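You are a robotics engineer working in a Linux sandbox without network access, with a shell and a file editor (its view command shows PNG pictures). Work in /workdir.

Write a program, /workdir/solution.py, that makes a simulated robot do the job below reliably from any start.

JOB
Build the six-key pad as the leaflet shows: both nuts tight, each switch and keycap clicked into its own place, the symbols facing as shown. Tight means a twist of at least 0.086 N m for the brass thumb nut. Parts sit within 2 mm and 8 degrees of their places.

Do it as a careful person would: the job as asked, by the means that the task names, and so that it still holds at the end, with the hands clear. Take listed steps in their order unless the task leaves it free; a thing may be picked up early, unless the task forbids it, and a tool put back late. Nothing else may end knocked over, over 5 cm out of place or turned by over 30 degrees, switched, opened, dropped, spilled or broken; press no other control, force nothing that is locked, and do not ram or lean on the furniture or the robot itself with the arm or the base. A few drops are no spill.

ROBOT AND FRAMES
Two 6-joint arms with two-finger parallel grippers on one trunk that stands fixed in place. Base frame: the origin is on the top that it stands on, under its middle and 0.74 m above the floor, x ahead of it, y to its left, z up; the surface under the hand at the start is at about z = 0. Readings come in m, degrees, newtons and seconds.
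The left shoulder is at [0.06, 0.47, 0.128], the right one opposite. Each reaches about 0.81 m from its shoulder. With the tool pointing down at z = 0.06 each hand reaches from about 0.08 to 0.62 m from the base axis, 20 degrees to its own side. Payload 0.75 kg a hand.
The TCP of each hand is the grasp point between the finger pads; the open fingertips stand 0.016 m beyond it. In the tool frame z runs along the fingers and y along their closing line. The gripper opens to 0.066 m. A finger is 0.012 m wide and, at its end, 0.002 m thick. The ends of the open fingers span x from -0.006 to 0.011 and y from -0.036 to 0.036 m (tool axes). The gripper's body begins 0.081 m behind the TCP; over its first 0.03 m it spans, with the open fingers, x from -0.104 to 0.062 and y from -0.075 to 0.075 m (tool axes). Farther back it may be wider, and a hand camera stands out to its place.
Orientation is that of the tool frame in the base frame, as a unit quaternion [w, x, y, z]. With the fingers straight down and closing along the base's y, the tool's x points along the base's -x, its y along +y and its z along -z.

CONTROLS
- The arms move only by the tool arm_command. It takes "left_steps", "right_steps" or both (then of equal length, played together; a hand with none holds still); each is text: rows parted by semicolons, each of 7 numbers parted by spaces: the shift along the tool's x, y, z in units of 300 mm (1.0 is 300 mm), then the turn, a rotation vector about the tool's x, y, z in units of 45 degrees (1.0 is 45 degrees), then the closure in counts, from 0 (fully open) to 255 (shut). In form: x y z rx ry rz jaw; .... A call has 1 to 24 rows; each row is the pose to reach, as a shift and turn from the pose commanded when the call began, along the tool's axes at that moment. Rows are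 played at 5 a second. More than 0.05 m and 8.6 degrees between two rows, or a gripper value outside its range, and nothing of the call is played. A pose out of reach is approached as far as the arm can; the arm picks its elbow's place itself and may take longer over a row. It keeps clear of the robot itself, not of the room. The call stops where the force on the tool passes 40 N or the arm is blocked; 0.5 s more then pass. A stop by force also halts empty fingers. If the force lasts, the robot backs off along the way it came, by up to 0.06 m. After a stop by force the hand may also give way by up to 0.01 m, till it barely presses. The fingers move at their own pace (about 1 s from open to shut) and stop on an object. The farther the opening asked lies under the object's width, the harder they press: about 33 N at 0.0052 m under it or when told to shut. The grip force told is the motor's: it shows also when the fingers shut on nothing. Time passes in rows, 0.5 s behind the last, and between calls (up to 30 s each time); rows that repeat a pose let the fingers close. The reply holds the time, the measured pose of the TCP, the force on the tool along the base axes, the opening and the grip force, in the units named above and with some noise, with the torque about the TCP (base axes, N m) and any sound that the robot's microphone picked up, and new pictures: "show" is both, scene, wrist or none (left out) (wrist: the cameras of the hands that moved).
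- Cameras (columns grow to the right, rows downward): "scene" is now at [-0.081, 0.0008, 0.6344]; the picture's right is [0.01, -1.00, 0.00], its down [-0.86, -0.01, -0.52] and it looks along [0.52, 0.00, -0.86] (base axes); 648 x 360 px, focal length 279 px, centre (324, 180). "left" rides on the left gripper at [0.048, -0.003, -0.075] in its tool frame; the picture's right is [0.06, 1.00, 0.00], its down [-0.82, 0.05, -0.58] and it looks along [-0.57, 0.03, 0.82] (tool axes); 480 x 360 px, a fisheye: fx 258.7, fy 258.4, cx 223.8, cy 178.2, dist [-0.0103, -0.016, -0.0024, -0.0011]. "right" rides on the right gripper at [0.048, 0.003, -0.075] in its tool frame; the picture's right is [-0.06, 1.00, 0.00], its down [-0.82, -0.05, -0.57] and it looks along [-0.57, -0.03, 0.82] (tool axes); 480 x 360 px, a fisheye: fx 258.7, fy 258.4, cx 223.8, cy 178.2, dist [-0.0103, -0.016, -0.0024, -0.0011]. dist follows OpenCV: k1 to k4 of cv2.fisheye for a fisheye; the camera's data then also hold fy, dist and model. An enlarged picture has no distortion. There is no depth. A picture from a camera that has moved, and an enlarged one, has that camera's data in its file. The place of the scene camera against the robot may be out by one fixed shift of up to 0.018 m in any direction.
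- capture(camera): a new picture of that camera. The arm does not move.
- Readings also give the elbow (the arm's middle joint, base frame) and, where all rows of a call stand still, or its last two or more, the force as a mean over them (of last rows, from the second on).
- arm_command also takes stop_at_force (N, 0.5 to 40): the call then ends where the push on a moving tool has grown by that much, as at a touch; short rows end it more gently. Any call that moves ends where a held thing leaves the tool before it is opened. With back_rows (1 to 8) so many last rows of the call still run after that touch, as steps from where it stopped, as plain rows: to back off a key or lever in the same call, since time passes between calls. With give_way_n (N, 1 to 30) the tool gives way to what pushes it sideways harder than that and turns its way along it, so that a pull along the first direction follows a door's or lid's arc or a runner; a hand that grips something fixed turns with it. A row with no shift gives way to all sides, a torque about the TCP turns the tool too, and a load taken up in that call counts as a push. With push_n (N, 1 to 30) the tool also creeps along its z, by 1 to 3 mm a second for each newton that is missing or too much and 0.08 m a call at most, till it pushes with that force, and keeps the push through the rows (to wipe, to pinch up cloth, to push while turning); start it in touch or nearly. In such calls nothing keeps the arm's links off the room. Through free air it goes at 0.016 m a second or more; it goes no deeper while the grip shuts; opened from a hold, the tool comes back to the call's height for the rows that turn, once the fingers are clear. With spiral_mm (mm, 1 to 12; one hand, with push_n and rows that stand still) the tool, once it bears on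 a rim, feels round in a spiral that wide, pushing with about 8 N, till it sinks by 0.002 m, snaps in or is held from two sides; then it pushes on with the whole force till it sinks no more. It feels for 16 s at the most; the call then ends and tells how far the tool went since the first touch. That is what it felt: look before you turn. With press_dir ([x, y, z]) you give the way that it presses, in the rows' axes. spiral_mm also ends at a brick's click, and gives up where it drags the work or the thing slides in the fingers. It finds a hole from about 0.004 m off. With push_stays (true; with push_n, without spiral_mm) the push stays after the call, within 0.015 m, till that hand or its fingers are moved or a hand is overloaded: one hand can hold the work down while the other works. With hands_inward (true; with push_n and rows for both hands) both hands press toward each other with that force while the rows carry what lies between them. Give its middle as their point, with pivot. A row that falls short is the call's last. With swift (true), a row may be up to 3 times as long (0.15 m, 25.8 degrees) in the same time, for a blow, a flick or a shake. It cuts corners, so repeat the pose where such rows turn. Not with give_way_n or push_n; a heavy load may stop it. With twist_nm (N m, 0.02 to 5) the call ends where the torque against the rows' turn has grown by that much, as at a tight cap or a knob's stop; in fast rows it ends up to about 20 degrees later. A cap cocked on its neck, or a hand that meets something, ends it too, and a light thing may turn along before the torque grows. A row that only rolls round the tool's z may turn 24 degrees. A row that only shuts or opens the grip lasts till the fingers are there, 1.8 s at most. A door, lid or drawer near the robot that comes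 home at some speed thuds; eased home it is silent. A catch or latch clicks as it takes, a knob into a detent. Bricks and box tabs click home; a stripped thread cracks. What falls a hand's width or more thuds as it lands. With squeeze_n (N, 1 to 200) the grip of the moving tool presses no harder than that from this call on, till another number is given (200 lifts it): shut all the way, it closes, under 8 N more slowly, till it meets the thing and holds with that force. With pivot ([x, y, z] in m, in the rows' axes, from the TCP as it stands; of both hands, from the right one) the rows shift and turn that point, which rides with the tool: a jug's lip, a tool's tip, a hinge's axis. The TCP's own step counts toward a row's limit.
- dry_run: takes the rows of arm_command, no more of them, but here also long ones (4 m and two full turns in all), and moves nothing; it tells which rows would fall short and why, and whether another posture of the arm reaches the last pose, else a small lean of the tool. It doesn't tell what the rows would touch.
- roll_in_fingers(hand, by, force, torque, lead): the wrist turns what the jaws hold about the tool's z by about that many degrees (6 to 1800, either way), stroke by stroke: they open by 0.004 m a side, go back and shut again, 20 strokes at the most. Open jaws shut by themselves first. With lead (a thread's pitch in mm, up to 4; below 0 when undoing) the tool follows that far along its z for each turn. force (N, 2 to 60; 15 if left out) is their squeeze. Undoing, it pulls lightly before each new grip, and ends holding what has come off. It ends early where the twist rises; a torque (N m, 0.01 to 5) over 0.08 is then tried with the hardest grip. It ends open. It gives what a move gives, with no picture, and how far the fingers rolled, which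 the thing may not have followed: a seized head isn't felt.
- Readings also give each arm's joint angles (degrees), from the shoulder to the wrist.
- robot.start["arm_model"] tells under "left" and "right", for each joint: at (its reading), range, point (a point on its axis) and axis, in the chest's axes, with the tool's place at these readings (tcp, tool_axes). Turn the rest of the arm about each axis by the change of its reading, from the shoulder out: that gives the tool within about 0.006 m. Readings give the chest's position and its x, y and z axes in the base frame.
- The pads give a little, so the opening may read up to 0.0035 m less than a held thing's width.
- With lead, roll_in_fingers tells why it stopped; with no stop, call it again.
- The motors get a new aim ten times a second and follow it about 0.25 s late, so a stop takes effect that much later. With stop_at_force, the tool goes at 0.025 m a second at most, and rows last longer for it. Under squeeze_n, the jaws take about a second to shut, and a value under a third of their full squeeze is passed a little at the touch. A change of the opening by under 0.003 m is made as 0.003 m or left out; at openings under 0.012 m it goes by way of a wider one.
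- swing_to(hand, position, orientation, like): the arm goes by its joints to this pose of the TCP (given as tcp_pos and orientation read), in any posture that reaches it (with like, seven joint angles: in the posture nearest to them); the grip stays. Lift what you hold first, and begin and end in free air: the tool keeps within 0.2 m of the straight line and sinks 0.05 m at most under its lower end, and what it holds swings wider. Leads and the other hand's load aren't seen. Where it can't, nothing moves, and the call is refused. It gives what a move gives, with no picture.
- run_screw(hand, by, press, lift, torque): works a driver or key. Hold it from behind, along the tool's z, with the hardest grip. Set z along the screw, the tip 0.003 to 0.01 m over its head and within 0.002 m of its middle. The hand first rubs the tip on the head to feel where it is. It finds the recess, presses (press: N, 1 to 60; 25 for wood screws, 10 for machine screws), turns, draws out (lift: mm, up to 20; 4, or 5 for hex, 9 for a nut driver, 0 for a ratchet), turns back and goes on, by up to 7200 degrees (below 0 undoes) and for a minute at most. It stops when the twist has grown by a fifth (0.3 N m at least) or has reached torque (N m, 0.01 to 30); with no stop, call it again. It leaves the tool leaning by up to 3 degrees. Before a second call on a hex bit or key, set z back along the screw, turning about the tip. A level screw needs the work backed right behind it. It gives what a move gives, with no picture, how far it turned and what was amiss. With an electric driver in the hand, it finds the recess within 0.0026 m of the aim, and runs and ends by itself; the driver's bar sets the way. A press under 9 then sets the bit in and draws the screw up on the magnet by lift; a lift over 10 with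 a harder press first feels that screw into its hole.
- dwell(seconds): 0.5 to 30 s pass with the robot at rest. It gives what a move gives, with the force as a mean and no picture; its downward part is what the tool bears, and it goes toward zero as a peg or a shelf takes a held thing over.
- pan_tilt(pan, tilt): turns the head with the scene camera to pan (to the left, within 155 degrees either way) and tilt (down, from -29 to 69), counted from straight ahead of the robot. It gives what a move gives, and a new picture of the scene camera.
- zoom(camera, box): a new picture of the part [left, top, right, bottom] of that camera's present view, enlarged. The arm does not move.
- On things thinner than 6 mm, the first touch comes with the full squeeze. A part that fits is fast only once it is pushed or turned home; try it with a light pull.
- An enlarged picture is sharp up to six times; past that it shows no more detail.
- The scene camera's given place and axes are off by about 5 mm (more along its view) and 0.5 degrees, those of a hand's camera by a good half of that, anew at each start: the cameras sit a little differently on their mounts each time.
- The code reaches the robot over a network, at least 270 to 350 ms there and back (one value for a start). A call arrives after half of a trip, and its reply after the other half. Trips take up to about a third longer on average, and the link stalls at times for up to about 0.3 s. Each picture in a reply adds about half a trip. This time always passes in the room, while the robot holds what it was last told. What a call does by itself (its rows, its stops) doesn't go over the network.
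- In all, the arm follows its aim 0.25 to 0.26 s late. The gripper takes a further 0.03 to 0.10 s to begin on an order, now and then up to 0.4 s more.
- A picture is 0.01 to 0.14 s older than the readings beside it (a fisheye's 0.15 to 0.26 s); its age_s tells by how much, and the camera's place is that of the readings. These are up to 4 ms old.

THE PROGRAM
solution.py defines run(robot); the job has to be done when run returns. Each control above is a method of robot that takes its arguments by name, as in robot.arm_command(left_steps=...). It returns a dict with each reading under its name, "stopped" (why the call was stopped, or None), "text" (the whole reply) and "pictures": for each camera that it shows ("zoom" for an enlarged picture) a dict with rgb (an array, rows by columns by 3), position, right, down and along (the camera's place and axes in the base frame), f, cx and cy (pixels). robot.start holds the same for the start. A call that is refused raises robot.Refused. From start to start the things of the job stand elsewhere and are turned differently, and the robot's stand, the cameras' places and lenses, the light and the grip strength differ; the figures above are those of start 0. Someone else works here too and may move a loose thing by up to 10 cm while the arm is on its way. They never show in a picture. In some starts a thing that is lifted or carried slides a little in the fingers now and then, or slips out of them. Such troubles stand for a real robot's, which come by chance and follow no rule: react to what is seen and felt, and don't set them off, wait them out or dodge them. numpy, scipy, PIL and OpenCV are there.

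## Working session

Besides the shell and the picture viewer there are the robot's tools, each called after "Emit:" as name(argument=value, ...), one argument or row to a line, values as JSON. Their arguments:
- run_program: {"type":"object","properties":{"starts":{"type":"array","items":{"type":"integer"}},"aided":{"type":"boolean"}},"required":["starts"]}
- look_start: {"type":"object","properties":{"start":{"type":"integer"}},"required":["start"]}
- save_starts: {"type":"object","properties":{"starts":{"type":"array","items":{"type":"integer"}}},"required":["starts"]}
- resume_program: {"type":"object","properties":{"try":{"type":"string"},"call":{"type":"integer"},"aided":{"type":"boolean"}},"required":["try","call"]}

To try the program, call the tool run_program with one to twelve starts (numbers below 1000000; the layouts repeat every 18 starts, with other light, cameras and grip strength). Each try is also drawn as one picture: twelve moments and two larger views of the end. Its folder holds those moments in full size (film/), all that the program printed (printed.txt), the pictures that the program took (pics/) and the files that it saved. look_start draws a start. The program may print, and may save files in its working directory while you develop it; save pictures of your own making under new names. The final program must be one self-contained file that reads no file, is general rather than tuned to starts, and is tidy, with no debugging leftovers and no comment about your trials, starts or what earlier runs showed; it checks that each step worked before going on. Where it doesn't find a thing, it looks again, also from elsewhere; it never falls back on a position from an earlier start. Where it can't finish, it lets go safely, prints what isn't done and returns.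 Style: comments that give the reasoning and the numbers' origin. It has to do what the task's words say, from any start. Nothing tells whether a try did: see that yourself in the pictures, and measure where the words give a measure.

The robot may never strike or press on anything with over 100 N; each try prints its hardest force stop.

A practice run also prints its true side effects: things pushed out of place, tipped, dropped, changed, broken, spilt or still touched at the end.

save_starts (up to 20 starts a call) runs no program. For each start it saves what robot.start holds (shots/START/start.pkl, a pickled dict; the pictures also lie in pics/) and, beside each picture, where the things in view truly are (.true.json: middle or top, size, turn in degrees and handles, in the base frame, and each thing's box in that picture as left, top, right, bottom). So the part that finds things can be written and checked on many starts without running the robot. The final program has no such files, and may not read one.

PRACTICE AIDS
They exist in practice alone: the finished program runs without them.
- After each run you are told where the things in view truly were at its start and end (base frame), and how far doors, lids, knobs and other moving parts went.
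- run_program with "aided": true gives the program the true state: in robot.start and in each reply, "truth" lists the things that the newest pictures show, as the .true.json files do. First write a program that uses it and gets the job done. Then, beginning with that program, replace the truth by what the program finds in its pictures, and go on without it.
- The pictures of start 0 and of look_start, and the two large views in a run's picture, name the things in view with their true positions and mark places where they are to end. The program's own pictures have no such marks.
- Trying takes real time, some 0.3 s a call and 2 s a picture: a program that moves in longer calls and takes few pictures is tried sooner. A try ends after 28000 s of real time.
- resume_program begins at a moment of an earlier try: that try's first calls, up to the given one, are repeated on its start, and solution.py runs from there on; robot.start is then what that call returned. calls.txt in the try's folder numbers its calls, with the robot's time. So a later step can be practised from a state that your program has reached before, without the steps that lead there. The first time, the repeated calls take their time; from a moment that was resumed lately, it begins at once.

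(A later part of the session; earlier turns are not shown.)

```bash
cd /workdir; cat src/a_geometry.py src/c_vision.py src/d_arm.py
```

```text
import copy
from collections import Counter
from contextlib import suppress
from functools import partial
from itertools import islice, product

import cv2
import numpy as np
from scipy.optimize import linear_sum_assignment
from scipy.spatial import ConvexHull
from scipy.spatial.transform import Rotation

MM = 1e-3
DEG = np.pi / 180


# ---------------------------------------------------------------- poses (4 x 4, metres)

def pose(R=None, p=None):
    T = np.eye(4)
    if R is not None:
        T[:3, :3] = R
    if p is not None:
        T[:3, 3] = p
    return T


def shift(x=0.0, y=0.0, z=0.0):
    return pose(p=(x, y, z))


def rotation(vector):
    return cv2.Rodrigues(np.array(vector, float))[0]


def turn(axis, degrees):
    return pose(rotation(np.eye(3)["xyz".index(axis)] * degrees * DEG))


def swivel(T, degrees):
    """A pose turned about the vertical through its own origin."""
    return pose(turn("z", degrees)[:3, :3] @ T[:3, :3], T[:3, 3])


def flat(T):
    """A pose laid level on the table."""
    return shift(*T[:2, 3]) @ turn("z", bearing(T[:3, 0]))


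def inverse(T):
    return pose(T[:3, :3].T, -T[:3, :3].T @ T[:3, 3])


def apply(T, points):
    return np.asarray(points) @ T[:3, :3].T + T[:3, 3]


def from_vector(x):
    """Pose from a shift and a rotation vector."""
    return pose(rotation(x[3:]), x[:3])


def to_vector(T):
    return np.r_[T[:3, 3], Rotation.from_matrix(T[:3, :3]).as_rotvec()]


def distance(A, B):
    return float(np.linalg.norm(A[:3, 3] - B[:3, 3]))


def angle(A, B):
    """Degrees between the orientations of two poses."""
    return float(np.arccos(np.clip((np.trace(A[:3, :3].T @ B[:3, :3]) - 1) / 2, -1, 1)) / DEG)


def tilt(T):
    """Degrees between a pose's z axis and the vertical."""
    return float(np.arccos(np.clip(T[2, 2], -1, 1)) / DEG)


def bearing(v):
    return float(np.arctan2(v[1], v[0]) / DEG)


def wrap(degrees, period=360):
    return (degrees + period / 2) % period - period / 2


def unit(v):
    return v / (np.linalg.norm(v, axis=-1, keepdims=True) + 1e-12)


def nearest_rotation(M):
    u, _, vt = np.linalg.svd(M)
    return u @ vt
from b_shapes import *


# ---------------------------------------------------------------- pictures and model fitting

class Picture:
    """A camera's picture with its lens; `pose` is the camera's pose in the robot's base frame."""

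    def __init__(self, data):
        self.rgb = data["rgb"]
        self.height, self.width = self.rgb.shape[:2]
        axes = np.stack([data["right"], data["down"], data["along"]], 1)
        self.pose = pose(nearest_rotation(axes), data["position"])
        self.focal = np.array([data["f"], data.get("fy", data["f"])])
        self.centre = np.array([data["cx"], data["cy"]]) - 0.5      # pixel middles count from 0.5
        self.fisheye = data.get("dist")
        self.smooth = cv2.GaussianBlur(self.rgb.astype(np.float32), (0, 0), 1.0)

    def around(self, point, radius):
        """The part of this picture that lies within `radius` (m) of a point."""
        middle, half = self.project(point)[0], radius / self.grain(point)
        (u0, v0), (u1, v1) = np.clip([middle - half, middle + half], 0, (self.width, self.height)).astype(int)
        part = copy.copy(self)
        part.rgb, part.smooth = self.rgb[v0:v1, u0:u1], self.smooth[v0:v1, u0:u1]
        part.height, part.width, part.centre = v1 - v0, u1 - u0, self.centre - (u0, v0)
        return part

    def grain(self, point):
        """Metres to a pixel at a point."""
        seen = apply(inverse(self.pose), point)
        return (seen[2] if self.fisheye is None else np.linalg.norm(seen)) / self.focal[0]

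    def _bend(self, theta):
        return 1 + sum(k * theta ** (2 * i + 2) for i, k in enumerate(self.fisheye))

    def pixels(self, points):
        """Where points, given in the camera's frame, show."""
        if self.fisheye is None:
            return points[:, :2] / np.maximum(points[:, 2:], 1e-4) * self.focal + self.centre
        r = np.hypot(points[:, :1], points[:, 1:2]) + 1e-12
        theta = np.arctan2(r, points[:, 2:])
        return points[:, :2] / r * theta * self._bend(theta) * self.focal + self.centre

    def rays(self, pixels):
        m = (np.atleast_2d(pixels) - self.centre) / self.focal
        if self.fisheye is None:
            return unit(np.c_[m, np.ones(len(m))])
        bent = theta = np.linalg.norm(m, axis=1, keepdims=True) + 1e-12
        for _ in range(6):
            theta = bent / self._bend(theta)
        return np.c_[m / bent * np.sin(theta), np.cos(theta)]

    def project(self, points):
        return self.pixels(apply(inverse(self.pose), np.atleast_2d(points)))

    def on_level(self, pixels, z):
        """Where the pixels' rays meet the level plane at height z."""
        rays = self.rays(pixels) @ self.pose[:3, :3].T
        return self.pose[:3, 3] + rays * ((z - self.pose[2, 3]) / np.minimum(rays[:, 2:], -1e-3))

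    def inside(self, pixels, margin=3):
        return ((pixels > margin) & (pixels < np.array([self.width, self.height]) - 1 - margin)).all(1)


class Outline:
    """Points every few pixels along the edges of a shape at pose T that a picture shows."""

    def __init__(self, picture, shape, T, step=5.0, screen=None, clip=True):
        view = inverse(picture.pose) @ T
        eye, e = inverse(view)[:3, 3], shape.edges
        sight = eye - e[:, :3]
        sides = (e[:, 6:9] * sight).sum(1) * (e[:, 9:] * sight).sum(1)
        a, b = apply(view, e[:, :3]), apply(view, e[:, 3:6])
        length = np.linalg.norm(picture.pixels(a) - picture.pixels(b), axis=1).clip(0, 3000)
        # Carrying the remainder from edge to edge samples a ring of short edges evenly, too.
        reach = np.cumsum(np.where(sides <= 0, length, 0))
        at = np.arange(step / 2, reach[-1], step)
        i = np.searchsorted(reach, at)
        along = e[i, 3:6] - e[i, :3]
        points = e[i, 3:6] - along * ((reach[i] - at) / length[i])[:, None]
        seen = apply(view, points)
        keep = (seen[:, 2] > 0.01) & (picture.inside(picture.pixels(seen)) | (not clip))
        keep[keep] = ~shape.hides(points[keep], eye)
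        if screen is not None:
            keep[keep] = ~screen.hides(apply(T, points[keep]), picture.pose[:3, 3])
        self.picture, self.points, self.edge = picture, points[keep], i[keep]
        self.pixels = picture.pixels(seen[keep])
        self.tangents = unit(picture.pixels(apply(view, self.points + unit(along[keep]) * 1e-4)) - self.pixels)
        self.normals = self.tangents[:, ::-1] * (-1, 1)

    def match(self, radius):
        """Finds the picture's edge across each point, within `radius` pixels."""
        offsets = np.arange(-radius - 1, radius + 1.01, 0.5)
        profile = 0
        for slide in (-1.5, 0, 1.5):
            at = (self.pixels + self.tangents * slide)[:, None] + self.normals[:, None] * offsets[:, None]
            profile = profile + cv2.remap(self.picture.smooth, at.astype(np.float32), None, cv2.INTER_LINEAR,
                                          borderMode=cv2.BORDER_REPLICATE) / 3
        # The grain grows with the root of the brightness, so slopes are judged against that.
        profile = profile * 4 / np.sqrt(profile.mean(1, keepdims=True) + 8)
        slope = np.linalg.norm(profile[:, 2:] - profile[:, :-2], axis=2)
        before, here, after, offsets = slope[:, :-2], slope[:, 1:-1], slope[:, 2:], offsets[2:-2]
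        merit = ((here >= before) & (here >= after)) * here / (here + 3) * np.exp(-0.8 * (offsets / radius) ** 2)
        best = np.arange(len(merit)), merit.argmax(1)
        a, b, c = before[best], here[best], after[best]
        offset = offsets[best[1]] + 0.5 * np.clip(0.5 * (a - c) / np.minimum(a - 2 * b + c, -1e-6), -1, 1)
        self.found = self.pixels + self.normals * offset[:, None]
        self.weights = (merit[best] > 0) * (b > 0.8) * (b / (b + 2)) ** 2      # 0.8: the grain's slope

    def misfit(self, T):
        """Distances (pixels) to the found edges at pose T, and their change with a step of T."""
        view = inverse(self.picture.pose) @ T
        seen = apply(view, self.points)
        pixels = self.picture.pixels(seen)
        pull = np.stack([((self.picture.pixels(seen + axis * 1e-6) - pixels) * self.normals).sum(1) / 1e-6
                         for axis in view[:3, :3].T], 1)
        return ((self.found - pixels) * self.normals).sum(1), np.c_[pull, np.cross(self.points, pull)]


class Fit:
    """A fitted pose, the share of the model's edges that the pictures confirm, and its information."""

    def __init__(self, T, share=0.0, count=0, information=np.zeros((6, 6))):
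        self.pose, self.share, self.count, self.information = T, share, count, information


def near(metres, degrees):
    """A prior: the pose is about as guessed, on all axes or on each. Priors give standard deviations."""
    return lambda guess, T: to_vector(inverse(guess) @ T) / np.r_[np.ones(3) * metres, np.ones(3) * degrees * DEG]


def resting(metres, degrees):
    """A prior: height and tilt are about as guessed, place and turn on the table are free."""
    return lambda guess, T: np.r_[(T[:3, 3] - guess[:3, 3]) / (0.3, 0.3, metres),
                                  np.cross(T[2, :3], guess[2, :3]) / (degrees * DEG)]


def refine(picture, shape, T, prior, radii=(5, 3, 2, 2), screen=None):
    """Moves a shape from pose T till its edges lie on the picture's; prior(T) holds it back."""
    step = np.clip(shape.radius / picture.grain(T[:3, 3]) / 8, 2, 5)
    for radius in radii:
        outline = Outline(picture, shape, T, step, screen)
        if len(outline.points) < 12:
            return Fit(T)
        outline.match(radius)
        found, known = outline.weights, prior(T)
        slope = np.stack([(prior(T @ from_vector(step * 1e-6)) - known) / 1e-6 for step in np.eye(6)], 1)
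        for width in (0.5, 0.3, 0.2, 0.2):
            misfit, J = outline.misfit(T)
            # Neighbouring points share their errors, so ten of them count as one of 1 px.
            weights = 0.1 * found / (1 + (misfit / max(0.5, radius * width)) ** 2)
            information = J.T @ (J * weights[:, None])
            T = T @ from_vector(np.linalg.solve(information + slope.T @ slope + np.eye(6),
                                                J.T @ (misfit * weights) - slope.T @ prior(T)))
    return Fit(T, float(np.mean((np.abs(misfit) < 1) * np.minimum(1, found / 0.4))), len(found), information)


class EdgeMap:
    """A shrunken picture's edge strength in eight directions, to try many poses quickly."""

    def __init__(self, picture, shrink, reach, blind=None):
        self.picture, self.shrink, self.reach = picture, shrink, int(np.ceil(reach / shrink))
        size = round(picture.width / shrink), round(picture.height / shrink)
        self.scale = np.divide(size, (picture.width, picture.height))
        small = cv2.resize(picture.rgb.astype(np.float32), size, interpolation=cv2.INTER_AREA)
        small = cv2.GaussianBlur(8 * np.sqrt(small + 8), (0, 0), 0.8)
        gx, gy = cv2.Sobel(small, -1, 1, 0) / 8, cv2.Sobel(small, -1, 0, 1) / 8
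        xx, xy, yy = (gx * gx).sum(2), (gx * gy).sum(2), (gy * gy).sum(2)
        strength = np.sqrt(xx + yy)
        if blind is not None:
            strength *= 1 - cv2.resize(blind, size, interpolation=cv2.INTER_NEAREST)
        self.pad = 2 * self.reach + 1
        self.maps = []
        for a in np.arange(8) * np.pi / 4:
            agree = ((xx - yy) * np.cos(a) + 2 * xy * np.sin(a)) / (xx + yy + 1e-6)
            merit = np.maximum(agree, 0) ** 2 * strength ** 2 / (strength ** 2 + 2.0 ** 2)
            self.maps.append(np.pad(merit.astype(np.float32), self.pad, constant_values=0.1))

    def slide(self, shape, T, screen=None):
        """The best merit of the shape's outline when slid over the picture, and the pose for it."""
        outline = Outline(self.picture, shape, T, 2.5 * self.shrink, screen, clip=False)
        r = self.reach
        at = np.round((outline.pixels + 0.5) * self.scale - 0.5).astype(int) + self.pad
        near = ((at >= r) & (at < np.array(self.maps[0].shape[::-1]) - r)).all(1)
        if near.sum() < 8:
            return 0.0, T
        bins = np.round(np.arctan2(outline.normals[:, 1], outline.normals[:, 0]) / (np.pi / 8)).astype(int) % 8
        total = sum(self.maps[k][v - r:v + r + 1, u - r:u + r + 1] for (u, v), k in zip(at[near], bins[near]))
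        v, u = np.unravel_index(total.argmax(), total.shape)
        middle = apply(inverse(self.picture.pose) @ T, outline.points[near].mean(0))
        ray = self.picture.rays(self.picture.pixels(middle[None]) + (np.array([u, v]) - r) / self.scale)[0]
        step = self.picture.pose[:3, :3] @ (ray * middle[2] / ray[2] - middle)
        return float(total.max() / (near.sum() + 5)), shift(*step) @ T


def search(picture, shape, guesses, reach, detail, prior, screen=None, tries=3):
    """The best fit that starts within `reach` (m) of one of the guessed poses.

    `detail` (m) is how far a guess's outline may be off in form; it sets the coarseness.
    """
    grain = picture.grain(guesses[0][:3, 3])
    shrink = max(1.0, detail / grain)
    edges = EdgeMap(picture, shrink, reach / grain)
    ranked = sorted(((*edges.slide(shape, guess, screen), guess) for guess in guesses), key=lambda found: -found[0])
    radii = [r for r in (16, 10, 6, 4) if r < 3.5 * shrink] + [3, 2, 2]
    return max((refine(picture, shape, T, partial(prior, guess), radii, screen) for _, T, guess in ranked[:tries]),
               key=lambda fit: fit.share)


def search_closely(picture, shape, guesses, reach, detail, prior, screen=None, tries=3):
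    """A search, and a finer one around its result: close parallel edges easily catch a fit."""
    fit = search(picture, shape, guesses, reach, detail, prior, screen, tries)
    guess = min(guesses, key=lambda T: angle(T, fit.pose))
    grain = picture.grain(fit.pose[:3, 3])
    step = 4 * grain / shape.radius         # moves the outline by about four pixels
    sight = fit.pose[:3, 3] - picture.pose[:3, 3]
    nearby = [fit.pose] + [shift(*sight * s) @ fit.pose for s in (-step, step)]
    nearby += [fit.pose @ pose(rotation(axis * s)) for axis in np.eye(3) for s in (-step, step)]
    finer = search(picture, shape, nearby, 16 * grain, 2.5 * grain, lambda _, T: prior(guess, T), screen)
    return max(fit, finer, key=lambda found: found.share)
from c_vision import *


# ---------------------------------------------------------------- the arm's geometry and its errors

JOINTS = [0, 1, 3, 4, 5, 6]             # the third of the seven readings is no joint
GIVE = np.array([0, 0.134, 0.118, 0, 0, 0])     # degrees that shoulder and elbow yield to 1 N m
DOWN = pose(np.diag([-1.0, 1.0, -1.0]))  # fingers down, camera looking along the base's x


def reading(reply, side):
    w, x, y, z = reply[side + "_orientation"]
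    return pose(Rotation.from_quat([x, y, z, w]).as_matrix(), reply[side + "_tcp_pos"])


class Chain:
    """An arm's kinematics from robot.start["arm_model"]; joint angles are in degrees."""

    def __init__(self, start, side):
        model, chest = start["arm_model"][side], np.array(start["chest position"])
        self.at = np.array(model["at"])[JOINTS]
        self.limits = np.array(model["range"])[JOINTS]
        self.points = np.array(model["point"])[JOINTS] + chest
        self.axes = unit(np.array(model["axis"])[JOINTS])
        self.home = pose(nearest_rotation(np.array(model["tool_axes"]).T), np.array(model["tcp"]) + chest)
        self.offsets, self.mount, self.flange = np.zeros(6), np.eye(4), np.eye(4)

    def frames(self, q):
        """The tool's pose, and a point on each joint's axis and that axis."""
        T, points, axes = self.mount, [], []
        for axis, point, a in zip(self.axes, self.points, (q + self.offsets - self.at) * DEG):
            points.append(T[:3, :3] @ point + T[:3, 3])
            axes.append(T[:3, :3] @ axis)
            R = rotation(axis * a)
            T = T @ pose(R, point - R @ point)
        return T @ self.home @ self.flange, np.array(points), np.array(axes)

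    def tool(self, q):
        return self.frames(q)[0]

    def jacobian(self, q):
        T, points, axes = self.frames(q)
        return T, np.r_[np.cross(axes, T[:3, 3] - points).T, axes.T] * DEG

    def solve(self, goal, q):
        """The joint angles near q for a pose, or None."""
        for _ in range(25):
            T, J = self.jacobian(q)
            miss = np.r_[goal[:3, 3] - T[:3, 3], to_vector(goal @ inverse(T))[3:]]
            if np.abs(miss).max() < 2e-6:
                return q
            step = np.linalg.solve(J.T @ J + 1e-10 * np.eye(6), J.T @ miss)
            q = q + step * min(1, 25 / np.abs(step).max())
        return None

    def loads(self, q):
        """Gravity's torque on each joint (N m), with guessed link masses."""
        T, points, axes = self.frames(q)
        middles = np.r_[(points[1:5] + points[2:6]) / 2, [apply(T, (0, 0, -0.09))]]
        weights = np.outer((0.8, 0.4, 0.35, 0.3, 0.6), (0, 0, -9.81))
        return np.array([np.cross(middles[max(j - 1, 0):] - points[j], weights[max(j - 1, 0):]).sum(0) @ axes[j]
                         for j in range(6)])

    def slack(self, q):
        """How far each joint sags under its order, and how far friction lets it trail (degrees).

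        Both were fitted to the readings after some 250 free moves.
        """
        load = self.loads(q)
        return load * GIVE, (0.1, 0.1, 0.08, 0.18, 0.2, 0.18) + np.abs(load) * (0, 0.075, 0.075, 0, 0, 0)
```

```bash
cd /workdir; cat src/b_shapes.py; cat dev/dv.py dev/ed.py
```

```text
from a_geometry import *


# ---------------------------------------------------------------- wire models

def rect(w, d, z, x=0.0, y=0.0):
    return np.array([[x + w / 2, y + d / 2, z], [x - w / 2, y + d / 2, z],
                     [x - w / 2, y - d / 2, z], [x + w / 2, y - d / 2, z]])


def ring(r, z, x=0.0, y=0.0, n=24):
    a = np.arange(n) * 2 * np.pi / n
    return np.c_[x + r * np.cos(a), y + r * np.sin(a), np.full(n, z)]


class Shape:
    """What a camera can see of a thing: straight edges, and convex solids that hide edges.

    Built in millimetres, kept in metres. An edge is a row of its two ends and, on a round
    wall, the normals of the two facets beside it: such an edge shows only on the outline.
    """

    def __init__(self):
        self.edges = np.zeros((0, 12))
        self.solids, self.hulls = [], []      # each solid's planes, and its corners
        self.corners = np.zeros((0, 3))

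    @property
    def radius(self):
        return np.linalg.norm(self.edges[:, :3], axis=1).max()

    def line(self, a, b, normals=(0,) * 6):
        self.edges = np.r_[self.edges, [np.r_[np.multiply(a, MM), np.multiply(b, MM), normals]]]
        return self

    def loop(self, points):
        for a, b in zip(points, np.roll(points, -1, 0)):
            self.line(a, b)
        return self

    def solid(self, *outlines):
        points = np.concatenate(outlines) * MM
        self.solids.append(np.unique(ConvexHull(points).equations.round(7), axis=0))
        self.hulls.append(points)
        self.corners = np.r_[self.corners, points]
        return self

    def prism(self, low, high, smooth=False, loops=(True, True)):
        self.solid(low, high)
        for outline, drawn in zip((low, high), loops):
            if drawn:
                self.loop(outline)
        n = unit(np.cross(np.roll(low, -1, 0) - low, high - low))
        for i in range(len(low)):
            self.line(low[i], high[i], np.r_[n[i - 1], n[i]] if smooth else (0,) * 6)
        return self

    def box(self, w, d, bottom, top, x=0.0, y=0.0, loops=(True, True)):
        return self.prism(rect(w, d, bottom, x, y), rect(w, d, top, x, y), loops=loops)

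    def add(self, other, T=np.eye(4), edges=True):
        """Joins another shape at pose T; without its edges it only hides things."""
        R = T[:3, :3]
        if edges:
            e = other.edges
            moved = np.c_[apply(T, e[:, :3]), apply(T, e[:, 3:6]), e[:, 6:9] @ R.T, e[:, 9:] @ R.T]
            self.edges = np.r_[self.edges, moved]
            self.corners = np.r_[self.corners, apply(T, other.corners)]
        self.solids += [planes @ inverse(T) for planes in other.solids]
        return self

    def hides(self, points, eye):
        """Which of the points are hidden from the eye (both in the shape's frame)."""
        hidden = np.zeros(len(points), bool)
        for planes in self.solids:
            # Clip each line of sight against the solid, shrunk so that its own edges stay out.
            depth = points @ planes[:, :3].T + planes[:, 3] + 0.06 * MM
            rate = (eye - points) @ planes[:, :3].T
            rate[np.abs(rate) < 1e-12] = 1e-12
            t = -depth / rate
            hidden |= np.where(rate < 0, t, 0).max(1).clip(0) < np.where(rate > 0, t, 1).min(1).clip(None, 1)
        return hidden

    def samples(self, step):
        """Points along all edges, no more than `step` apart."""
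        return np.concatenate([np.linspace(a, b, int(np.linalg.norm(a - b) / step) + 2)[1:]
                               for a, b in zip(self.edges[:, :3], self.edges[:, 3:6])])

    def clearance(self, points):
        """How far each point stays outside the solids, at least; negative inside one."""
        return np.min([(points @ planes[:, :3].T + planes[:, 3]).max(1) for planes in self.solids], axis=0)


# All sizes (mm) were measured by fitting these models to enlarged hand-camera pictures.
# The pad's frame: origin under the base's middle, x along the row of keys, orange stripe at -y.
STUD_X = (-75.0, 75.0)
KEY_X = tuple(19.0 * (i - 2.5) for i in range(6))
DECK_Z, SEAT_Z, STUD_TOP = 15.0, 19.0, 31.0
BOARD_THICK, PLATE_THICK, NUT_HEIGHT, CAP_HEIGHT = 1.6, 5.0, 12.0, 11.0
HOUSING_TOP, STEM_TOP = 6.65, 10.8
PLATE_TOP = SEAT_Z + BOARD_THICK + PLATE_THICK


def rounded(w, d, r, z):
    arc = ring(r, 0, n=16)
    return np.array([corner + arc[(4 * i + k) % 16]
                     for i, corner in enumerate(rect(w - 2 * r, d - 2 * r, z)) for k in range(5)])


def base_shape():
    foot, rim, deck = rounded(189.8, 83.9, 8, 1), rounded(189.8, 83.9, 8, 12), rounded(186.2, 80.1, 6.5, DECK_Z)
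    s = Shape().solid(foot, rim, deck)
    # The chamfer's edges count only against the table: the near ones are faint and mislead.
    for i in range(len(rim)):
        wall, chamfer = (unit(np.cross(rim[i] - rim[i - 1], up)) for up in ((0, 0, 1), deck[i] - rim[i]))
        s.line(rim[i - 1], rim[i], np.r_[wall, chamfer]).line(deck[i - 1], deck[i], np.r_[chamfer, 0, 0, 1])
    for y in (-9, 9):
        s.box(120, 3.1, DECK_Z, 18.7, y=y)
    for x in STUD_X:
        s.prism(ring(6.03, DECK_Z, x, n=6), ring(6.03, 18.9, x, n=6))
        s.prism(ring(2.05, SEAT_Z, x, n=12), ring(2.05, STUD_TOP - 1.1, x, n=12), True, (False, False))
        s.prism(ring(2.05, STUD_TOP - 1.1, x, n=12), ring(1.22, STUD_TOP, x, n=12), True, (False, True))
    return s.loop(rect(170.2, 5.15, DECK_Z + 0.05, y=-33.95))


def rings_shape(places):
    """The circuit board's holes with their gilt rings."""
    s = Shape()
    for x in places:
        s.loop(ring(4.1, BOARD_THICK, x, n=16)).loop(ring(2.3 if x in STUD_X else 2.16, BOARD_THICK, x, n=16))
    return s


def board_shape():
    top = BOARD_THICK
    s = rings_shape(STUD_X + KEY_X).solid(rect(170, 32, 0), rect(170, 32, top))
    s.solid(rect(34, 20, 0, -43, 24), rect(34, 20, top, -43, 24))      # the tab
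    s.solid(rect(28, 13, top, -43, 27), rect(28, 13, 5, -43, 27))      # the socket and the chip on it
    s.solid(rect(110, 8, -1.8), rect(110, 8, 0))                       # the switches' sockets underneath
    outline = np.array([(85, 16), (-26, 16), (-26, 34), (-60, 34), (-60, 16), (-85, 16), (-85, -16), (85, -16)])
    for z in (0, top):
        s.loop(np.c_[outline, np.full(8, z)])
    return s


def plate_shape():
    top, hole = PLATE_THICK, 14.24
    s = Shape().box(170, 32, 0, top)
    for x in STUD_X:
        s.loop(ring(2.2, top, x, n=16))
    for x in KEY_X:
        s.loop(rect(hole, hole, top, x))
    # The holes can be seen through: only two rails and the bars between them hide anything.
    ends = np.r_[-85, np.add.outer(KEY_X, (-hole / 2, hole / 2)).ravel(), 85].reshape(-1, 2)
    bars = [(b - a, 32, (a + b) / 2, 0) for a, b in ends] + [(170, 16 - hole / 2, 0, y * (8 + hole / 4)) for y in (-1, 1)]
    s.solids = [Shape().box(w, d, 0, top, x, y).solids[0] for w, d, x, y in bars]
    return s


def nut_shape():
    s = Shape().prism(ring(9, 3), ring(9, NUT_HEIGHT), True).loop(ring(2.42, NUT_HEIGHT, n=16))
    return s.solid(ring(4, 0, n=8), ring(4, 3, n=8))


def plus(long, short, z):
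    a, b = long / 2, short / 2
    return np.array([(x * c - y * s, x * s + y * c, z) for c, s in ((1, 0), (0, 1), (-1, 0), (0, -1))
                     for x, y in ((a, -b), (a, b), (b, b))])


def switch_shape():
    """Origin in the middle of the flange's underside, which comes to lie on the plate."""
    s = Shape().prism(ring(1.25, -7.9, n=12), ring(1.82, -4.9, n=12), True, (False, False))
    s.prism(rect(12.2, 12.2, -4.9), rect(13.95, 13.95, -3.05), loops=(True, False))
    s.box(13.95, 13.95, -3.05, 0, loops=(False, False)).box(15.5, 15.5, 0, 1.17)
    s.prism(rect(14.55, 14.55, 1.17), rect(13.46, 13.46, HOUSING_TOP), loops=(False, True))
    s.loop(rect(6.7, 6.7, HOUSING_TOP)).loop(plus(4, 1.35, STEM_TOP))
    for w, d in ((4, 1.35), (1.35, 4)):
        s.solid(rect(w, d, HOUSING_TOP), rect(w, d, STEM_TOP))
    return s


def triangle(back, point):
    return [(back, -3.7), (point, 0), (back, 3.7)]


def cap_shape(symbol):
    s = Shape().prism(rect(18, 18, 0), rect(15.5, 15.5, CAP_HEIGHT))
    for outline in symbol:
        s.loop(np.c_[np.array(outline)[:, :2], np.full(len(outline), CAP_HEIGHT)])
    return s


SYMBOLS = {"white": [triangle(4.9, 0), triangle(0, -4.9)],
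           "teal": [triangle(-3, 4.2)],
           "grey": [triangle(-4.9, 0), triangle(0, 4.9)],
           "orange": [rect(6.4, 6.4, 0)],
           "black": [rect(8.7, 2, 0)],
           "pink": [plus(8.6, 2, 0)]}


def tray_shape():
    s = Shape().box(134, 84, 0, 12)
    for x in (-46, 0, 46):
        s.loop(rect(14.4, 14.4, 12, x, -24)).loop(rect(14.4, 14.4, 12, x, 24))
    return s


def stand_shape():
    s = Shape().box(129, 50, 0, 3, loops=(False, True))
    for x in (-57.5, 57.5):
        s.box(7.7, 49.5, 3, 14, x, loops=(False, True))
    return s


def leaflet_shape():
    """An A3 card that leans back by 30 degrees; origin in the middle of its foot, x to its back."""
    face = np.array([(0, 211, 0), (0, -211, 0), (151, -211, 261.5), (151, 211, 261.5)])
    return Shape().loop(face).solid(face, face[:2] + (200, 0, 0))


# The tool's frame has its origin between the very ends of the fingers, as found by touching the table.

def both_fingers(gap, *points):
    """Points of a finger (y outward from its pad) on both sides, at an opening of `gap` mm."""
    return [np.array([(x, side * (gap / 2 + y), z) for x, y, z in points]) for side in (-1, 1)]


def finger_shape(gap):
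    """The fingers' outline near their tips, as the hand's camera sees it."""
    s = Shape()
    for front, outer, rear, knee, root in both_fingers(gap, (4.5, 0.17, 1.8), (4.5, 1.74, 1.8), (-4.82, -0.12, 0.06),
                                                       (9.73, 11.5, -22.5), (-15.7, 2.94, -29.5)):
        s.line(front, rear).line(front, outer).line(outer, knee).line(rear, root)
    return s


def finger_screen(gap):
    """What the fingers hide from the hand's camera, with about 0.4 mm to spare."""
    s = Shape()
    for points in both_fingers(gap, (5.7, -0.3, 0.4), (5.7, 2.1, 0.4), (-5.2, -0.5, 0.4), (-5.2, 2.5, 0.4),
                               (18, 27, -60), (18, 5, -60), (-33, 7, -75), (-33, 45, -75)):
        s.solid(points)
    for points in both_fingers(gap, (23, 8, -56), (23, 36, -56), (27, 8, -70), (27, 36, -70),
                               (-28, 8, -95), (-28, 50, -95)):
        s.solid(points)
    return s


def finger_body():
    """Points on the hull of the finger at +y, with the jaws shut."""
    s = Shape()
    sections = [np.array([(front, inner, z), (rear, inner, z), (rear, outer, z), ((front + rear) / 2, outer, z),
                          (front, outer, z)])
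                for z, rear, front, inner, outer in ((0, -5.5, 5.5, 0, 2), (-25, -15, 12, 2, 13), (-70, -33, 29, 6, 30))]
    tip = Shape().prism(sections[0], sections[1], loops=(True, False))
    return np.r_[tip.samples(2.5 * MM), s.prism(sections[1], sections[2]).samples(8 * MM)]


def gripper_body():
    """Points on the rail, the camera and the bracket opposite it."""
    s = Shape().box(68, 152, -122, -92, -2).box(34, 30, -112, -84, 47).box(80, 52, -145, -108, -70)
    return s.samples(12 * MM)
"""dev helpers"""
import sys,pickle,json,glob,os
sys.path.insert(0,'/workdir/src')
from c_vision import *
np.set_printoptions(precision=2,suppress=True,linewidth=200)
def show(T): x=to_vector(T); return np.r_[x[:3]*1000,x[3:]/DEG]
def draw(pic,sh,T,img=None,col=(255,0,255),k=1,screen=None,step=3):
    img=cv2.resize(pic.rgb,None,fx=k,fy=k,interpolation=cv2.INTER_CUBIC) if img is None else img
    for u in (Outline(pic,sh,T,step,screen).pixels+.5)*k-.5: cv2.circle(img,(int(round(u[0]*16)),int(round(u[1]*16))),6,col,-1,cv2.LINE_AA,4)
    return img
def grid(imgs,out,cols=3,scale=1):
    h=max(i.shape[0] for i in imgs);w=max(i.shape[1] for i in imgs);M=np.zeros((h*((len(imgs)+cols-1)//cols),w*cols,3),np.uint8)
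    for k,i in enumerate(imgs): M[k//cols*h:k//cols*h+i.shape[0],k%cols*w:k%cols*w+i.shape[1]]=i
    if scale!=1: M=cv2.resize(M,None,fx=scale,fy=scale,interpolation=cv2.INTER_AREA)
    cv2.imwrite('/workdir/pics/'+out,M[...,::-1])
def log(run): return pickle.load(open(glob.glob(f'/workdir/runs/{run}*/log.pkl')[0],'rb'))
def truth(n):
    out={}
    for m in (n%18,n%18+18,n%18+36):
        for f in glob.glob(f'/workdir/shots/{m}/pics/*.true.json'):
            for t in json.load(open(f))['things']:
                k=t['name']
                if k in out and np.linalg.norm(np.subtract(out[k]['centre'],t['centre']))>.01: k+='2'
                out[k]=t
    return out
def tcp(r,s):
    q=r[s+'_orientation']; return pose(Rotation.from_quat([*q[1:],q[0]]).as_matrix(),r[s+'_tcp_pos'])
def bundle(groups,make,par,free,rounds=(4,3,2),prior=None,pw=0.3,screen=None):
    """groups: list of dict(pics=[(pic,arg)],T=pose,T0=); make(arg,**par)->Shape. Linearised joint solve."""
    for r in rounds:
        for it in range(2):
            H=np.eye(len(free))*pw**2; g=np.zeros(len(free)); back=[]; shares=[]
            for G in groups:
                Js=[];Ps=[];rs=[];ws=[]
                for pic,arg in G['pics']:
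                    sh=make(arg,**par); o=Outline(pic,sh,G['T'],screen=G.get('screen'))
                    if len(o.points)<5: continue
                    o.match(r); res,J=o.misfit(G['T']); e=sh.edges[o.edge]; d=e[:,3:6]-e[:,:3]; t=((o.points-e[:,:3])*d).sum(1)/(d*d).sum(1)
                    cols=[]
                    for k in free:
                        key=(str(arg),k)
                        e2=make(arg,**{**par,k:par[k]+1e-3}).edges[o.edge]
                        dp=(e2[:,:3]+(e2[:,3:6]-e2[:,:3])*t[:,None]-o.points)/1e-3
                        cols.append((J[:,:3]*dp).sum(1))
                    Js.append(J);Ps.append(np.stack(cols,1));rs.append(res);ws.append(o.weights/(1+(res/max(.5,r*.3))**2)); shares.append(np.mean((np.abs(res)<1)*np.minimum(1,o.weights/.4)))
                J,P,res,w=map(np.concatenate,(Js,Ps,rs,ws))
                L=np.diag(1/np.array(prior or (.05,.05,.05,1,1,1))**2)*10
                A=J.T@(J*w[:,None])+L; b=J.T@(res*w)-(L@to_vector(inverse(G['T0'])@G['T']) if 'T0' in G else 0); Bm=J.T@(P*w[:,None]); Ai=np.linalg.inv(A)
                H+=P.T@(P*w[:,None])-Bm.T@Ai@Bm; g+=P.T@(res*w)-Bm.T@Ai@b; back.append((Ai,b,Bm))
            x=np.linalg.solve(H,g); par={**par,**{k:par[k]+v for k,v in zip(free,x)}}
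            for G,(Ai,b,Bm) in zip(groups,back): G['T']=G['T']@from_vector(Ai@(b-Bm@x))
    print({k:(round(float(par[k]),2),round(float(s),2)) for k,s in zip(free,np.sqrt(np.diag(np.linalg.inv(H))))},'share',np.round(np.percentile(shares,[0,25,50,100]),2))
    return par
"""small edit helpers"""
def sub(f,a,b,n=1):
    s=open(f).read(); assert s.count(a)>=1,(f,a); assert n!=1 or s.count(a)==1,(f,a,s.count(a)); open(f,'w').write(s.replace(a,b))
def between(f,a,b,new):
    s=open(f).read(); i=s.index(a); j=s.index(b,i) if b else len(s); open(f,'w').write(s[:i]+new+s[j:])
```

```bash
cd /workdir/runs; cut -c1-190 036_start101/trace.txt | grep -v "travel\|cal " | sed -n 1,150p
```

```text
[  18   23.6] fingers [ 48.18  -4.29 -92.46]
[  44   81.3] fingers [ 40.9    3.87 -91.42]
[  77  140.9] survey missing [] base [ 291.56    5.29    0.01    0.01   -0.   -112.92]
[  77  140.9] ===== circuit board cpu 30
[  77  140.9]   grasp left seat 1.1 open 44 [ 0.  0. -1.]
[  80  165.2]   loose ov1 0.99/308 [ 0.8  -0.72  1.21 -0.76 -0.29 -0.04] at [340.18 289.17  11.45] tilt 6 
[  80  165.2]   grasp left seat 1.1 open 44 [ 0.  0. -1.]
[  83  169.2]   loose ov2 0.99/331 [ 0.18  0.02  0.31 -0.46  0.04  0.06] at [340.18 288.96  11.74] tilt 6 
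[  91  180.5]   settle [ 0.59  0.11 -0.25  0.02 -0.02 -0.01]
[  92  181.9]   closed F[-0.3, 0.4, 3.1] Tz-0.02 gap30.9
[  95  185.0]   held ov3 0.97/308 [ 0.19  0.12 -0.31 -0.06  0.09  0.04] gap 30.9
[  98  191.6]     held ov4 0.94/310 [-0.    0.01  0.    0.12 -0.   -0.  ] gap 30.9
[  99  191.6]     pad ov5 1.00/171 [ 0.43 -0.12  0.16 -0.01  0.02 -0.03]
[  99  191.6]   both [ 1.01 -1.98 23.19  0.11 -0.25  0.1 ] aside 2.35 h 23.53 F[0.3, -1.5, 2.5] Tz-0.01 gap30.9
[ 102  196.1]     held ov6 0.96/308 [-0.01 -0.01  0.09 -0.2   0.02 -0.  ] gap 30.9
[ 103  196.1]     pad ov7 0.99/173 [-0.33 -0.31 -0.06 -0.02  0.01 -0.04]
[ 103  196.1]   both [ 0.97 -0.43 15.37 -0.15 -0.    0.08] aside 1.11 h 15.40 F[-1.5, 3.8, -0.1] Tz0.03 gap30.9
[ 113  210.2]   settle [-0.29  0.03 -0.62 -0.01 -0.03 -0.01]
[ 116  213.9]     held ov8 0.97/307 [-0.01 -0.01 -0.02 -0.04 -0.11  0.02] gap 30.9
[ 117  213.9]     pad ov9 1.00/202 [ 0.3   0.    0.36 -0.01  0.04  0.05]
[ 117  213.9]   both [-0.26 -0.35  5.98 -0.09 -0.13 -0.03] aside 0.47 h 6.16 F[1.8, -1.0, 2.4] Tz0.04 gap30.9
[ 123  223.9]   settle [ 0.43  0.34  0.45 -0.03  0.01 -0.  ]
[ 128  229.4]     pad ov10 0.98/246 [-0.55  0.12 -0.07 -0.02  0.    0.11]
[ 129  229.4]   seated circuit board ov11 0.97/307 [ 0.12  0.03 -0.53  0.14 -0.24 -0.07] aside 0.18 h -0.19
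[ 129  229.4] ===== switch plate cpu 34
[ 129  229.4]   grasp right seat 0.2 open 44 [0.  0.  1.2]
[ 133  242.6]   loose ov12 0.97/389 [ 0.03 -0.53 -0.45 -0.14  0.12 -0.25] at [ 424.49 -201.03    0.2 ] tilt 0 
[ 133  242.6]   grasp right seat 0.2 open 44 [0.  0.  1.2]
[ 136  246.8]   loose ov13 0.93/437 [-0.35  0.06 -0.    0.21  0.05  0.01] at [ 424.36 -201.36    0.19] tilt 0 
[ 142  255.7]   settle [ 0.04  0.51 -0.65 -0.08  0.16 -0.03]
[ 143  257.4]   closed F[-3.5, -2.9, 2.0] Tz-0.01 gap31.6
[ 146  260.5]   held ov14 0.83/420 [ 0.09 -0.07 -0.5  -0.91 -0.42  0.13] gap 31.6
[ 149  267.1]     held ov15 0.93/416 [-0.02 -0.01  0.01  0.45 -0.02  0.  ] gap 31.6
[ 150  267.1]     pad ov16 1.00/210 [-0.52  0.18  0.4   0.   -0.   -0.09]
[ 150  267.1]   both [ 0.03 -5.26 21.86 -0.5  -0.07  0.11] aside 5.41 h 22.02 F[-0.2, 1.4, 1.5] Tz-0.01 gap31.6
[ 153  271.9]     held ov17 0.94/416 [ 0.    0.01  0.    0.16  0.01 -0.  ] gap 31.6
[ 154  271.9]     pad ov18 1.00/196 [ 0.51  0.07  0.17 -0.01  0.01 -0.1 ]
[ 154  271.9]   both [-0.54 -0.04 13.86 -0.17 -0.06  0.12] aside 0.60 h 13.96 F[-0.7, -0.5, 1.4] Tz-0.01 gap31.6
[ 160  281.2]   settle [ 0.03  0.26 -0.5  -0.05  0.03  0.09]
[ 163  285.1]     held ov19 0.96/415 [ 0.   -0.    0.01  0.01  0.   -0.  ] gap 31.6
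[ 164  285.1]     pad ov20 1.00/204 [ 0.12 -0.12  0.16 -0.    0.    0.14]
[ 164  285.1]   both [ 0.52  0.2   3.74  0.11 -0.22 -0.16] aside 0.68 h 4.05 F[-1.3, -2.6, 1.5] Tz0.02 gap31.6
[ 168  292.2]   settle [ 0.19  0.06 -0.19  0.02  0.04  0.09]
[ 173  297.9]     pad ov21 0.99/244 [ 0.36  0.3  -0.03 -0.   -0.   -0.07]
[ 174  297.9]   seated switch plate ov22 0.97/397 [ 0.33  0.29 -0.18  0.21  0.03  0.03] aside 0.47 h -0.11
[ 176  309.8] check plate
[ 178  311.1]   pad ov23 1.00/335 [ 0.26 -0.17  0.39  0.    0.    0.03]
[ 179  311.1] LAYERS ov24 0.95/172 [-0.25 -0.13 -0.07]
[ 180  311.1] whole [ 0.12 -0.18  0.    0.    0.   -0.08]
[ 181  311.1] pad ov25 0.99/335 [ 0.26  0.45  1.13  0.   -0.03  0.08]
[ 184  318.2]   pad ov26 1.00/334 [-0.28 -0.09  0.23  0.    0.01  0.02]
[ 185  318.2] LAYERS ov27 0.97/171 [-0.4  -0.22 -0.02]
[ 188  322.6] loose ov28 0.97/400 [-0.17  0.11  0.19 -0.06 -0.01  0.05] at [291.55   4.76  20.79] tilt 0 
[ 194  331.6] settle [-0.3   0.08  0.   -0.06  0.    0.07]
[ 195  333.1] closed F[0.7, -2.3, 1.5] Tz0.02 gap31.6
[ 197  334.5]   pad ov29 0.95/389 [-0.36  0.16 -0.05 -0.    0.01 -0.01]
[ 198  334.5] LAYERS ov30 0.97/155 [-0.33 -0.4  -0.04]
[ 212  353.6] settle [-0.13 -0.15  0.7  -0.12 -0.12  0.08]
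[ 216  358.0]   pad ov31 0.99/344 [-0.54 -0.23  0.23  0.    0.01 -0.06]
[ 217  358.0] LAYERS ov32 0.93/169 [-0.26 -0.04 -0.  ]
[ 217  358.0] ===== yellow switch cpu 44
[ 217  358.0]   grasp left roll 1.0 open 27 [ 1.87  0.   -0.11]
[ 220  366.1]   loose ov33 0.88/242 [-0.12 -0.4  -0.01  0.02 -0.86 -0.03] at [335.64 164.42   8.  ] tilt 100 colour [170. 135.  30.] med [108.  97.  81.] misfit 1.5
[ 220  366.1]   grasp left roll 1.1 open 27 [ 1.86  0.   -0.14]
[ 223  370.1]   loose ov34 0.90/304 [ 0.09 -0.3   0.01 -0.01 -0.9  -0.23] at [335.65 164.72   7.91] tilt 99 colour [121.  96.  27.] med [108.  92.  78.] misfit 0.3
[ 231  381.4]   settle [-0.02 -0.06 -0.07 -0.06  0.02 -0.31]
[ 232  382.8]   closed F[0.1, 0.4, 0.7] Tz-0.08 gap14.6
[ 235  386.0]   held ov35 0.85/330 [-0.41  0.02 -0.81  0.09  2.03  0.4 ] gap 14.6
[ 235  386.0]   spot [230.   120.     7.39] 32.0
[ 238  394.8]   held ov36 0.87/329 [-0.2   0.02 -0.02  0.04 -0.11  0.05] gap 14.6
[ 242  401.1]   settle [ 0.01  1.02 -0.35 -0.44  0.17  0.24]
[ 244  403.9] ===== yellow switch cpu 48
[ 244  403.9]   grasp left seat 1.0 open 27 [0.  0.  2.5]
[ 247  410.7]   loose ov37 0.77/416 [ 0.2  -0.06  0.61 -0.25 -0.16 -0.13] at [230.24 119.03   7.8 ] tilt 32 colour [139. 118.  49.] med [100.  88.  68.] misfit 1.2
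[ 247  410.7]   grasp left seat 1.0 open 27 [0.  0.  2.5]
[ 250  414.9]   loose ov38 0.77/469 [ 0.25 -0.19 -1.08 -0.48  0.3  -0.06] at [230.45 119.39   6.75] tilt 32 colour [152. 134.  60.] med [99. 85. 63.] misfit 1.7
[ 256  423.7]   settle [-0.02  0.31  0.13 -0.08 -0.08  0.04]
[ 257  425.2]   closed F[-0.8, -3.2, 3.1] Tz0.12 gap13.3
[ 260  428.2]   held ov39 0.79/364 [-0.38  0.11  0.08  1.19  0.53 -0.04] gap 13.3
[ 263  434.4]     held ov40 0.82/366 [-0.04  0.02  0.11 -0.02 -0.06  0.01] gap 13.3
[ 264  434.4]     pad ov41 0.98/269 [ 0.04 -0.23  0.36  0.   -0.03  0.02]
[ 264  434.4]   both [-0.3  -0.84 14.54 -0.08 -0.26  0.21] aside 0.91 h 14.57 F[-0.8, 0.2, 2.0] Tz0.02 gap13.3
[ 267  438.8]     held ov42 0.81/366 [-0.    0.    0.    0.01  0.02  0.02] gap 13.3
[ 268  438.8]     pad ov43 0.98/272 [ 0.14  0.15  0.48  0.   -0.04 -0.01]
[ 268  438.8]   both [ 0.18 -0.11  8.62  0.05 -0.2   0.1 ] aside 0.23 h 8.65 F[-1.3, 0.0, 1.7] Tz0.03 gap13.3
[ 272  445.8]   settle [-0.08  0.14  0.35 -0.03 -0.07 -0.06]
[ 274  448.6]   press (3, 6, 6) F[-0.5, -0.2, 4.9] Tz0.02 gap13.3 [-0.77  0.95 -3.37]
[ 276  449.9]     held ov44 0.85/347 [ 0.16  0.03 -0.31  0.42 -0.13  0.13] gap 13.3
[ 277  449.9]     pad ov45 0.99/277 [-0.45 -0.81  0.2   0.   -0.03  0.11]
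[ 277  449.9]   both [-0.01 -0.17  0.61  0.17 -0.1   0.13] aside 0.18 h 0.63 F[0.1, 0.3, 4.9] Tz-0.01 gap13.3
[ 278  453.2]       * arm_command ['heard: snap']
[ 278  453.2]     press (8, 10, 10) F[-0.4, 0.7, 8.0] Tz0.02 gap13.3 [-0.06 -0.04 -0.92]
[ 278  453.2]   click True F[-0.4, 0.7, 8.0] Tz0.02 gap13.3
[ 283  458.7]     pad ov46 0.98/307 [-0.38 -0.09  0.11  0.    0.01 -0.  ]
[ 284  458.7]   seated yellow switch ov47 0.92/363 [ 0.17 -0.04 -0.61  0.08 -0.2  -0.02] aside 0.18 h -0.58
[ 284  458.7] ===== teal keycap cpu 53
[ 284  458.7]   grasp right seat 3.2 open 30 [0. 0. 3.]
[ 290  481.3]   loose ov48 0.80/266 [-0.05 -0.08  0.84  0.15  0.49 -0.41] at [ 244.52 -273.62    0.83] tilt 0 colour [36. 81. 80.] med [123. 130. 131.] misfit 0.5
[ 290  481.3]   grasp right seat 3.2 open 30 [0. 0. 3.]
[ 293  485.3]   loose ov49 0.74/344 [ 0.71 -0.05 -0.26 -0.61 -0.24  0.14] at [ 245.15 -273.29    0.57] tilt 1 colour [40. 80. 80.] med [102. 118. 119.] misfit 0.8
[ 299  494.4]   settle [-0.73 -0.18 -0.64 -0.02 -0.03 -0.13]
[ 300  496.1]   closed F[0.2, -0.7, 0.0] Tz-0.04 gap16.0
[ 303  499.3]   held ov50 0.89/285 [ 0.36  0.12 -0.52  0.56 -0.23 -0.16] gap 16.0
[ 307  509.9]     held ov51 0.88/284 [ 0.01  0.04 -0.09  0.09 -0.06 -0.04] gap 16.0
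[ 308  509.9]     pad ov52 0.91/397 [-0.02 -0.03  0.18  0.    0.02 -0.08]
[ 308  509.9]   both [-0.49 -2.86 11.05 -0.01 -0.4  -0.09] aside 2.91 h 11.09 F[2.5, 4.2, 1.4] Tz0.00 gap16.0
[ 311  514.5]     held ov53 0.85/285 [ 0.02 -0.02  0.06 -0.03 -0.02 -0.  ] gap 16.0
[ 312  514.5]     pad ov54 0.91/395 [-0.05  0.1   0.06  0.    0.02  0.07]
[ 312  514.5]   both [-1.59 -0.25  8.2  -0.1   0.02 -0.08] aside 1.61 h 8.21 F[5.7, 9.7, 0.8] Tz0.04 gap16.0
[ 326  534.1]   settle [ 0.27  0.02 -1.04  0.07  0.11  0.14]
[ 328  537.5]   press (3, 6, 6) F[1.7, 2.9, 8.8] Tz0.01 gap16.0 [ 0.05  0.2  -0.61]
[ 330  538.9]     held ov55 0.82/285 [-0.04  0.02 -0.13  0.02  0.04  0.03] gap 16.0
[ 331  538.9]     pad ov56 0.92/370 [-0.45  0.12  0.02  0.    0.02 -0.1 ]
[ 331  538.9]   both [ 0.27 -0.14  0.79  0.02  0.16  0.35] aside 0.34 h 0.80 F[0.7, 2.6, 9.5] Tz0.03 gap16.0
[ 332  542.2]     press (8, 10, 10) F[2.8, 3.5, 13.0] Tz0.01 gap16.0 [ 0.06  0.19 -0.08]
[ 333  543.7]     press (12, 14, 14) F[-0.4, -1.0, 12.7] Tz-0.01 gap16.0 [ 0.1   0.11 -0.1 ]
[ 334  545.1]     press (16, 18, 18) F[0.8, 1.3, 17.1] Tz0.03 gap16.0 [ 0.03 -0.01 -0.15]
[ 335  546.7]       * arm_command ['heard: snap']
[ 335  546.7]     press (20, 22, 22) F[-2.6, -4.8, 16.6] Tz0.03 gap16.0 [ 0.01 -0.08 -0.97]
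[ 335  546.7]   click True F[-2.6, -4.8, 16.6] Tz0.03 gap16.0
[ 340  552.4]     pad ov57 0.97/481 [0.2  0.68 0.24 0.   0.03 0.07]
[ 341  552.4]   seated teal keycap ov58 0.69/305 [ 0.51  0.04 -0.44  0.43 -0.08  0.35] aside 0.54 h -0.40
[ 341  552.4] ===== blue switch cpu 58
[ 341  552.4]   grasp left roll 0.7 open 27 [ 1.87  0.   -0.11]
[ 346  569.1]   loose ov59 0.84/238 [ 0.6  -1.09 -0.56 -0.26 -0.7   0.14] at [122.89 265.77   7.4 ] tilt 100 colour [ 99. 114. 172.] med [97. 90. 82.] misfit 3.3
[ 346  569.1]   grasp left roll 0.7 open 27 [ 1.86  0.   -0.14]
[ 349  573.4]   loose ov60 0.89/293 [ 0.3  -0.27  0.05 -0.   -0.65 -0.12] at [122.88 266.04   7.09] tilt 100 colour [ 36.  56. 117.] med [99. 91. 86.] misfit 0.8
[ 355  582.2]   settle [ 0.43  0.45  0.8   0.05 -0.18  0.08]
[ 356  583.9]   closed F[-0.3, -0.4, 0.1] Tz-0.02 gap14.6
[ 359  587.0]   held ov61 0.77/330 [-0.54  0.02  0.49 -0.1   1.57  0.35] gap 14.6
[ 359  587.0]   spot [ 80.   140.     7.39] 32.0
[ 362  595.0]   held ov62 0.86/332 [-0.18  0.01 -0.01 -0.06 -0.19  0.03] gap 14.6
[ 366  601.5]   settle [ 1.27  0.25  0.05 -0.12  0.1  -0.05]
[ 368  604.2] ===== blue switch cpu 62
[ 368  604.2]   grasp left seat 1.0 open 27 [0.  0.  2.5]
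[ 371  611.0]   loose ov63 0.74/405 [ 0.12  0.03 -0.08 -0.04  1.98  0.1 ] at [ 80.91 139.72   7.26] tilt 34 colour [ 45.  62. 105.] med [112. 103. 108.] misfit 0.9
[ 371  611.0]   grasp left seat 1.1 open 27 [0.  0.  2.5]
[ 374  615.4]   loose ov64 0.69/464 [ 0.02 -0.03  0.08 -0.07  0.06 -0.05] at [ 80.85 139.75   7.32] tilt 34 colour [ 49.  69. 114.] med [103.  94. 101.] misfit 1.2
[ 378  621.5]   settle [ 0.1  -0.38  0.61  0.15  0.04 -0.02]
[ 379  623.7]   closed F[0.6, 0.4, 0.7] Tz0.03 gap12.9
[ 382  626.8]   held ov65 0.73/332 [ 0.51  0.05 -0.17 -0.85 -2.21 -0.03] gap 12.9
[ 386  637.9]     held ov66 0.79/330 [ 0.09 -0.03 -0.23 -0.06 -0.07  0.03] gap 12.9
[ 387  637.9]     pad ov67 0.95/422 [ 0.24 -0.    0.64  0.11 -0.1  -0.03]
[ 387  637.9]   both [-0.4   0.25 15.78 -0.13  0.14  0.17] aside 0.49 h 15.81 F[0.4, -1.0, 2.6] Tz-0.01 gap12.9
[ 390  642.6]     held ov68 0.79/240 [-0.3  -0.01  0.56  0.01  0.32  0.01] gap 12.9
[ 391  642.6]     pad ov69 0.92/452 [-0.02 -0.23  0.57  0.12 -0.12  0.06]
[ 391  642.6]   both [-0.49 -0.56  7.69  0.06  0.25 -0.03] aside 0.75 h 7.72 F[0.3, -0.6, 1.2] Tz0.04 gap12.9
[ 397  652.2]   settle [-0.32  0.18  0.77 -0.02 -0.21 -0.1 ]
[ 399  655.0]   press (3, 6, 6) F[1.0, -1.8, 2.9] Tz0.00 gap12.9 [-0.6   0.95 -2.82]
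[ 401  656.4]     held ov70 0.69/159 [ 0.44  0.24 -0.86  1.8  -0.03  0.87] gap 12.9
```

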